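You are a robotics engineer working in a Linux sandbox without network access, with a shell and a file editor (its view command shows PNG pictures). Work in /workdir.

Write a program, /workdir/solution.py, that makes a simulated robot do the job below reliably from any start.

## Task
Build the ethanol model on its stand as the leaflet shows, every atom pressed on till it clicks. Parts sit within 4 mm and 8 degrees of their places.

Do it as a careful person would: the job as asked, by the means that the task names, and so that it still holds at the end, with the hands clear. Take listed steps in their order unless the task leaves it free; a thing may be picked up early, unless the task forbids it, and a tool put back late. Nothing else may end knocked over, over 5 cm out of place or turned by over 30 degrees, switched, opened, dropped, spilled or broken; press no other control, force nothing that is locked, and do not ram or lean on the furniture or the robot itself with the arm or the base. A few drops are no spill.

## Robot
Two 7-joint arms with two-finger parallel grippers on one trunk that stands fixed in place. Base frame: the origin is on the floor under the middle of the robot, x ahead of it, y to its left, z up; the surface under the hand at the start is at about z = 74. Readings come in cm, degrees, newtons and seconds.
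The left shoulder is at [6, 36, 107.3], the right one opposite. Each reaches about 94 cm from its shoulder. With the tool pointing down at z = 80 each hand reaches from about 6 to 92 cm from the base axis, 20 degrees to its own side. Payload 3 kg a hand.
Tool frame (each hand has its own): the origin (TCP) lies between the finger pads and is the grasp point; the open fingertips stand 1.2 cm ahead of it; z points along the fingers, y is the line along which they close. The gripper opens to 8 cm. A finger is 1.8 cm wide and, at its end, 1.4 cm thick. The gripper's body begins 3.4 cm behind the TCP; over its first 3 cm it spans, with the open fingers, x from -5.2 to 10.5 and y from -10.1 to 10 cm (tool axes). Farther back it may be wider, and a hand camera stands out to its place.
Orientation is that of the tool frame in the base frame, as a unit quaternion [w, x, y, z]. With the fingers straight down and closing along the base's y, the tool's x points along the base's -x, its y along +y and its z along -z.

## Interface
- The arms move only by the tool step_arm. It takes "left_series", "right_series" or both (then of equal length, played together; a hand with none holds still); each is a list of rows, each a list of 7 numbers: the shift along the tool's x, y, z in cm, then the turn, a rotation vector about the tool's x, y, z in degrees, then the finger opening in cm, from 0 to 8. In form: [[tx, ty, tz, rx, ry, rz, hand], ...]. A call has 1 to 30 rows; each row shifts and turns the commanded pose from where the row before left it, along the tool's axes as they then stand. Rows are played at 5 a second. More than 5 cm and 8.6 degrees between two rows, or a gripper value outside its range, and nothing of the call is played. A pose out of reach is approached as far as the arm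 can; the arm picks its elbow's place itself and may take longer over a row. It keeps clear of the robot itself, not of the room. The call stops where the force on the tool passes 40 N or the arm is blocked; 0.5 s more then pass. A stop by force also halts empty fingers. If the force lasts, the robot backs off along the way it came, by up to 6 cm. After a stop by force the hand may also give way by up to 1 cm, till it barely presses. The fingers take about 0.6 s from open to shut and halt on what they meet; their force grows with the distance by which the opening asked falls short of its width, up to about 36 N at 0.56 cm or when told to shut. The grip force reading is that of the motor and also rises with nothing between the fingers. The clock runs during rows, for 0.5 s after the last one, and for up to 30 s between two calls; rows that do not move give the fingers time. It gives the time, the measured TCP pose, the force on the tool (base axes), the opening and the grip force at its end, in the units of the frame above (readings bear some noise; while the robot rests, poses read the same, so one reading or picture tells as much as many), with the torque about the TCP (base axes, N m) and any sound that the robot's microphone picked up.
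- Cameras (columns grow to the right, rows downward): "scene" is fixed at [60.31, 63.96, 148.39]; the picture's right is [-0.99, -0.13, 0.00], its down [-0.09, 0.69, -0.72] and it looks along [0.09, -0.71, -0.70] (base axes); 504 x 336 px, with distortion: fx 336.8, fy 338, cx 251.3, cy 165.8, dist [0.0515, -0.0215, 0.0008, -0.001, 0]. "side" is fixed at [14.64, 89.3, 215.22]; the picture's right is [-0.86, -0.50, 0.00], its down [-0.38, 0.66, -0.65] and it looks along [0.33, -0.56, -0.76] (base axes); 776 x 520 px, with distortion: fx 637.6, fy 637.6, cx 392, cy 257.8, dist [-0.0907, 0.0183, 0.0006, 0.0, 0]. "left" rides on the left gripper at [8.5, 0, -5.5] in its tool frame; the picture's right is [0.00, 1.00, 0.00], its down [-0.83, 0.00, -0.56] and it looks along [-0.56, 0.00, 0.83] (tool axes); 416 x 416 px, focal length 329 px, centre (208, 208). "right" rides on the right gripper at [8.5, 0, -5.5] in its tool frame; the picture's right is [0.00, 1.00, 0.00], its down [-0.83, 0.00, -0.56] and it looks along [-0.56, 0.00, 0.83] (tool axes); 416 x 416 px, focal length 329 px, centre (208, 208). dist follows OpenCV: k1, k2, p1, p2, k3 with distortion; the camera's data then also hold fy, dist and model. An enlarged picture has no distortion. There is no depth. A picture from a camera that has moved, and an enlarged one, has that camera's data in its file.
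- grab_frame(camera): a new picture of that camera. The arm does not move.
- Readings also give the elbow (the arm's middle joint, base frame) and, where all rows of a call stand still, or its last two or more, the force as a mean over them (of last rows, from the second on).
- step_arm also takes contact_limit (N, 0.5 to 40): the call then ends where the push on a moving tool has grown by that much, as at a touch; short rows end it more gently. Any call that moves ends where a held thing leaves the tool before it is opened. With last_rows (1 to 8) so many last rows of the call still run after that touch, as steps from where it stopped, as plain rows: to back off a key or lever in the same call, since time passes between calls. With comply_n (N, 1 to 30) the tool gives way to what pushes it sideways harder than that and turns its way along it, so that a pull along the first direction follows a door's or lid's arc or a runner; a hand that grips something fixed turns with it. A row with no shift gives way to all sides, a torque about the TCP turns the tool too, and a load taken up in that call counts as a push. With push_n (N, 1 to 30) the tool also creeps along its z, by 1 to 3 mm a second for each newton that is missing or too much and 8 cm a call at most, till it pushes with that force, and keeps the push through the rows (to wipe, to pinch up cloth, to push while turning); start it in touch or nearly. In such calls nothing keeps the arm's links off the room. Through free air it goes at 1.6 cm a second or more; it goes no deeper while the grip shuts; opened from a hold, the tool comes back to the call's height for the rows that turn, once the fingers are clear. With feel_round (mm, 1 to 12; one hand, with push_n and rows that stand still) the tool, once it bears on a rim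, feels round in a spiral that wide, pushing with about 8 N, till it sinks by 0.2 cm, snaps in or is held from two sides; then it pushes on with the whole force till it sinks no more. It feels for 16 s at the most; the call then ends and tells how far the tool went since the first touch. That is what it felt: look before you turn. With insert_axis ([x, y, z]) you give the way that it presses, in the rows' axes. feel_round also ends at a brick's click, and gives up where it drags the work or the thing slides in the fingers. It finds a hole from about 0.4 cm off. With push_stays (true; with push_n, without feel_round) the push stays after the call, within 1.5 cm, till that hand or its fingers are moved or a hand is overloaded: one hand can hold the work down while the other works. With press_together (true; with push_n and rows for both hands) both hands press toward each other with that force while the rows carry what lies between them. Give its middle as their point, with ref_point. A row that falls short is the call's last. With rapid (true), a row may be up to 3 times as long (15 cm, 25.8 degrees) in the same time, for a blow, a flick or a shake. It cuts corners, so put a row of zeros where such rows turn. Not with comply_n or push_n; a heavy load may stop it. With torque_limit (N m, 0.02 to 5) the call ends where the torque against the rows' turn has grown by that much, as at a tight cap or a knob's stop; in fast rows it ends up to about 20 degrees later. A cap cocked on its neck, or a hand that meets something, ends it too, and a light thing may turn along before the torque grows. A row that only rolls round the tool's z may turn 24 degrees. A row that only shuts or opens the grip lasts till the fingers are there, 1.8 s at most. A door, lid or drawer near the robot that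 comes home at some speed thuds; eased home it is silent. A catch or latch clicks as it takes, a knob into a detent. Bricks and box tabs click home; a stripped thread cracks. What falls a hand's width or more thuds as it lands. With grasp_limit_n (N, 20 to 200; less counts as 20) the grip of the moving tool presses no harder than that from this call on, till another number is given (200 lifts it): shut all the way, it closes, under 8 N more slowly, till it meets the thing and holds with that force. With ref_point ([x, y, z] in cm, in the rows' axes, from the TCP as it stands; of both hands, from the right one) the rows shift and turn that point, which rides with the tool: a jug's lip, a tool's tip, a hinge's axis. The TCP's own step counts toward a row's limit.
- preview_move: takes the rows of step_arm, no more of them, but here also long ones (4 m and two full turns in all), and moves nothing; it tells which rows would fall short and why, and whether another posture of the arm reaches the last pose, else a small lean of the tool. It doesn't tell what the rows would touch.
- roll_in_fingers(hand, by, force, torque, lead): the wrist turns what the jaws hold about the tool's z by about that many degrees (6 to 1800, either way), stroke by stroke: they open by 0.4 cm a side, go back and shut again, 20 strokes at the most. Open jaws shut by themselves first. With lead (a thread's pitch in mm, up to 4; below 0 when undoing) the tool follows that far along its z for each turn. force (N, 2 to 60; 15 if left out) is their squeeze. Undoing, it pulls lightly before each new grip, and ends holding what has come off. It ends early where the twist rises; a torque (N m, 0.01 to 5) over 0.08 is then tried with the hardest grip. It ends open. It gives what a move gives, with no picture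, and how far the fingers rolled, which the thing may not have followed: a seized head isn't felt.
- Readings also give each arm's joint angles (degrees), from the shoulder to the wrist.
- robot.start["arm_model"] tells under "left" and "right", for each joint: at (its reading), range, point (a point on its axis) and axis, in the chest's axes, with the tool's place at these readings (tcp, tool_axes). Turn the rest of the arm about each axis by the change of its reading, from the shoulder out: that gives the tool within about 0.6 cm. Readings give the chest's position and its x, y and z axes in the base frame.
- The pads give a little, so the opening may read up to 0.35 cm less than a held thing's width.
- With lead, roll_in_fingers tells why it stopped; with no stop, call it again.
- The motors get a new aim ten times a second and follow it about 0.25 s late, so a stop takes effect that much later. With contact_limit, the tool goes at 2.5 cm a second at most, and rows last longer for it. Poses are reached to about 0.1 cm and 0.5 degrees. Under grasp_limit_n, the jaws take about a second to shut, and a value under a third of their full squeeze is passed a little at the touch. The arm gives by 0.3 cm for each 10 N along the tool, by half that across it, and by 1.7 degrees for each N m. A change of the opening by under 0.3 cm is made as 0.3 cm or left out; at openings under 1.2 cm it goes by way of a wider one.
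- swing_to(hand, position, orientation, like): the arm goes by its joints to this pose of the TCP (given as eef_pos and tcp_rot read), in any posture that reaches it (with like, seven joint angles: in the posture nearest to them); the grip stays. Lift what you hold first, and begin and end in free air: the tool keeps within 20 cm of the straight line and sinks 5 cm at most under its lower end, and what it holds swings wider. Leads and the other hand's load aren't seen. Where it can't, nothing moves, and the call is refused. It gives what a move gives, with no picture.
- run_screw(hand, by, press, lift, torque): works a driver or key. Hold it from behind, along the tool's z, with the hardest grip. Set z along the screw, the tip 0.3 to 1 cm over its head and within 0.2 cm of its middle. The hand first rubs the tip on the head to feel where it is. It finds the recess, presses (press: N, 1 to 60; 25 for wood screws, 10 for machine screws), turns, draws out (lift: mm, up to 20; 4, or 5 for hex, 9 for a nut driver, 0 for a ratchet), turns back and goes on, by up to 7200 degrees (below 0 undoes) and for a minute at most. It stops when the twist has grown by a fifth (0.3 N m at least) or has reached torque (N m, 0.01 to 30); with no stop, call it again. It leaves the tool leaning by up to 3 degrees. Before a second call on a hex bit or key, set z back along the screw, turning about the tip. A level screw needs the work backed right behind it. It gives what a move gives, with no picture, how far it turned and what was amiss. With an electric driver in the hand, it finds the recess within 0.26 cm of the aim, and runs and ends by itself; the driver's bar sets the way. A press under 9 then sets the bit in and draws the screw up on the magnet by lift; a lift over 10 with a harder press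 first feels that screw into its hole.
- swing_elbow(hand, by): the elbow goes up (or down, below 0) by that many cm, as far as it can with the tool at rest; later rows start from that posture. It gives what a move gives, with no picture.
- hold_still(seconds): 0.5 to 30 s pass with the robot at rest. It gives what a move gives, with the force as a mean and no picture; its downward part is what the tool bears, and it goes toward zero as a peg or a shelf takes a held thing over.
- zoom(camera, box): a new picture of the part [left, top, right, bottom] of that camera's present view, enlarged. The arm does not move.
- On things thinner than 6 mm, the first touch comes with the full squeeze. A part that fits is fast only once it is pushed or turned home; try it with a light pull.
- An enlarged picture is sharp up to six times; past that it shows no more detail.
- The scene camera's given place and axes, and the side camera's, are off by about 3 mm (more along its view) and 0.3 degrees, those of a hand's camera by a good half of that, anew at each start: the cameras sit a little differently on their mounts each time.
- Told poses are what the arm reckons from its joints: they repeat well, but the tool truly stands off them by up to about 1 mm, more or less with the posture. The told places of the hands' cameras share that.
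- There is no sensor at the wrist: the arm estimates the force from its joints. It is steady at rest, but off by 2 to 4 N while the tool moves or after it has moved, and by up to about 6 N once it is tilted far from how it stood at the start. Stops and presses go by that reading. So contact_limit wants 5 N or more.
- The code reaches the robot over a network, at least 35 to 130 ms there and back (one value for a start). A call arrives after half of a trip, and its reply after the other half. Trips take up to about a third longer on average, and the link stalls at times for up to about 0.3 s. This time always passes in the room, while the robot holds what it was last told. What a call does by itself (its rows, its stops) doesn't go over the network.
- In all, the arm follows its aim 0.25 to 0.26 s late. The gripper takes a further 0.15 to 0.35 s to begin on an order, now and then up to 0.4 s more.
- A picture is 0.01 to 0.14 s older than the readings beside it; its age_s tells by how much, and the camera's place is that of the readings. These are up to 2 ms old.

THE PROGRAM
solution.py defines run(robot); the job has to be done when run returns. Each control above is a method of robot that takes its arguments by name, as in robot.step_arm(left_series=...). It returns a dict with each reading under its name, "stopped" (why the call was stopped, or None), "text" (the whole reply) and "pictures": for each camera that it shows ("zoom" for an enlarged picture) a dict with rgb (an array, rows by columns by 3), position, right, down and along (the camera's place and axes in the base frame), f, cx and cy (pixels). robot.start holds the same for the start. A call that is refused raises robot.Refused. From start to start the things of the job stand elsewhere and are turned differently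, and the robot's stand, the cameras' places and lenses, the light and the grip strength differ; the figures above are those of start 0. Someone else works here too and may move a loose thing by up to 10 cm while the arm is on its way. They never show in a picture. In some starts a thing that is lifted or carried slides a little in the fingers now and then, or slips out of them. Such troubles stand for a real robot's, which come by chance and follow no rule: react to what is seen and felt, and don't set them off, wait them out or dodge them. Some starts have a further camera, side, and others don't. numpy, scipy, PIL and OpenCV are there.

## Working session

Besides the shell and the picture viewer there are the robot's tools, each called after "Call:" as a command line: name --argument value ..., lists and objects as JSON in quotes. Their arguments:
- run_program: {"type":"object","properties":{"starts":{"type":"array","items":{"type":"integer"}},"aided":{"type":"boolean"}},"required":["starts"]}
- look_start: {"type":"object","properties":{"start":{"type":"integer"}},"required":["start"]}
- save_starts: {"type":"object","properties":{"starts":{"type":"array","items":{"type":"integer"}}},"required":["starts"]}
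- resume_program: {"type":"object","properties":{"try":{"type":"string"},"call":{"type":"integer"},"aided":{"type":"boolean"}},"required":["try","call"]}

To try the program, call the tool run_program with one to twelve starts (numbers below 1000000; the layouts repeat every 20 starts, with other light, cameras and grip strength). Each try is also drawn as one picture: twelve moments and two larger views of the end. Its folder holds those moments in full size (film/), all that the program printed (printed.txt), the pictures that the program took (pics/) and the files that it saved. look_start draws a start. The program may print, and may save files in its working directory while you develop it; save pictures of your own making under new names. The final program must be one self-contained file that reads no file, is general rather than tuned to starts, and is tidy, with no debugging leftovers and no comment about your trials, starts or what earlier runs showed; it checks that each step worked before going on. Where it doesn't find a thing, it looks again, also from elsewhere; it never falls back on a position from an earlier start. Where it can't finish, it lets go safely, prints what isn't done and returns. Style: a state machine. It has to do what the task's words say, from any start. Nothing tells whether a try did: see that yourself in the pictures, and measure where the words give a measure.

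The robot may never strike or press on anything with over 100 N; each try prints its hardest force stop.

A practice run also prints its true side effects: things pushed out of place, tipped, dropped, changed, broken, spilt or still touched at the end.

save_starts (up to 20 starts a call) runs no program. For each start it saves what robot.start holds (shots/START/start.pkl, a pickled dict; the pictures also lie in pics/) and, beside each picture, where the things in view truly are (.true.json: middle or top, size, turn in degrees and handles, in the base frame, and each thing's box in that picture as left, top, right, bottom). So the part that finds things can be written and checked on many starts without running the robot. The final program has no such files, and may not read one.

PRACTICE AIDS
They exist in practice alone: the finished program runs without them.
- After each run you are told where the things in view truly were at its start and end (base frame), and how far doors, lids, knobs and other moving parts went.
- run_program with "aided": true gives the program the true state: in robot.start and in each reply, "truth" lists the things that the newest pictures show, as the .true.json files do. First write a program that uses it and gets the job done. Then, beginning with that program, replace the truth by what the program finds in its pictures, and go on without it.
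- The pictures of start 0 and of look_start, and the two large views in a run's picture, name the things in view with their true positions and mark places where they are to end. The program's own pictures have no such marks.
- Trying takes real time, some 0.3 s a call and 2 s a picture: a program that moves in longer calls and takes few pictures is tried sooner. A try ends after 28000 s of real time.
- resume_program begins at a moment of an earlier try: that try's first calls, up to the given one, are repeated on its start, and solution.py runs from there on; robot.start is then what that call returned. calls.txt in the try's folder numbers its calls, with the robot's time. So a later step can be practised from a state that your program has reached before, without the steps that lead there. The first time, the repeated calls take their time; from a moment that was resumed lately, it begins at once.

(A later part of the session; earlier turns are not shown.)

View /tmp/m2.png

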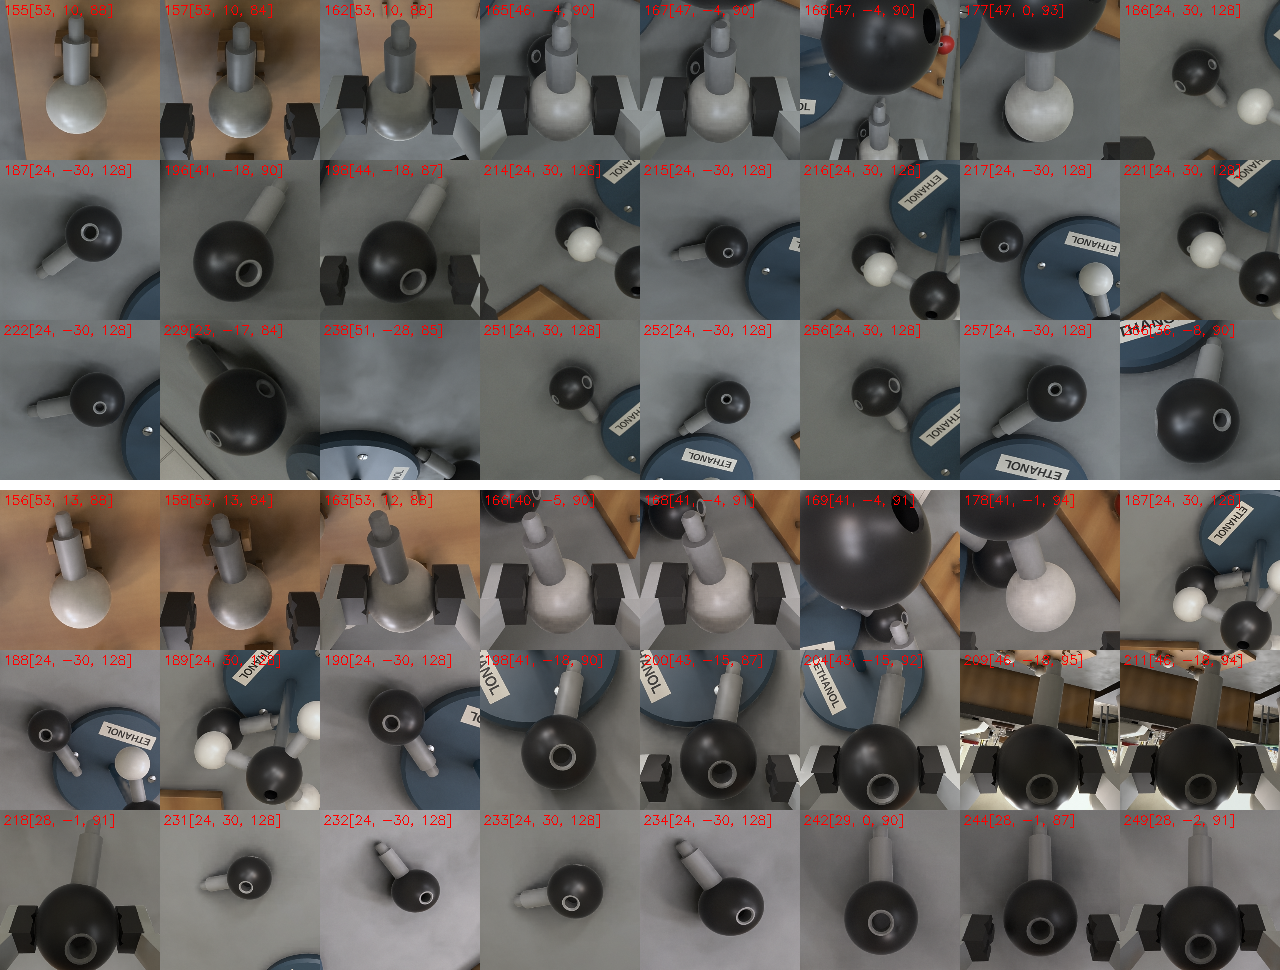

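```bash
cd /workdir; awk 'NR>=160 && NR<=185 {printf "%s:%s:%s ",$1,$2,$4}' runs/027_start70/calls.txt; echo; ls runs/027_start70/pics/*.png | sed 's/.*pics.//;s/.png//' | awk -F_ '$1>=183 && $1<=216' | tr '\n' ' '; echo; cmp solution.py final_027.py && cmp solution.py runs/027_start85/solution.py && echo "solution.py is the tested file"; grep -n -E "^import|^from|open\(|pickle|truth|imwrite|print\(" solution.py
```

```text
160:249.4:swing_to 161:260.6:step_arm 162:262.3:swing_to 163:264.1:swing_to 164:265.0:swing_to 165:265.1:zoom 166:268.1:step_arm 167:268.1:zoom 168:270.7:step_arm 169:272.5:step_arm 170:274.4:step_arm 171:275.4:swing_to 172:277.4:swing_to 173:279.4:swing_to 174:280.9:step_arm 175:283.3:swing_to 176:283.4:zoom 177:283.6:zoom 178:283.8:grab_frame 179:283.9:grab_frame 180:285.4:zoom 181:285.5:zoom 182:286.8:zoom 183:286.9:zoom 184:288.2:zoom 185:288.3:zoom 
184_left 185_right 186_zoom 187_zoom 196_zoom 198_zoom 208_zoom 209_zoom 210_left 211_right 212_zoom 213_zoom 214_zoom 215_zoom 216_zoom 
solution.py is the tested file
6:from contextlib import suppress
7:from dataclasses import dataclass
9:import cv2
10:import numpy as np
11:from scipy.sparse.csgraph import dijkstra
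12:from scipy.spatial.transform import Rotation
1334:                print(f"Step {len(self.world.built) + 1}: {trouble}.")
1532:        print("The ethanol model is built.")
1560:        print("Not done: " + (", ".join(missing) + " not pressed on." if missing else "the hands are not put away."))
```

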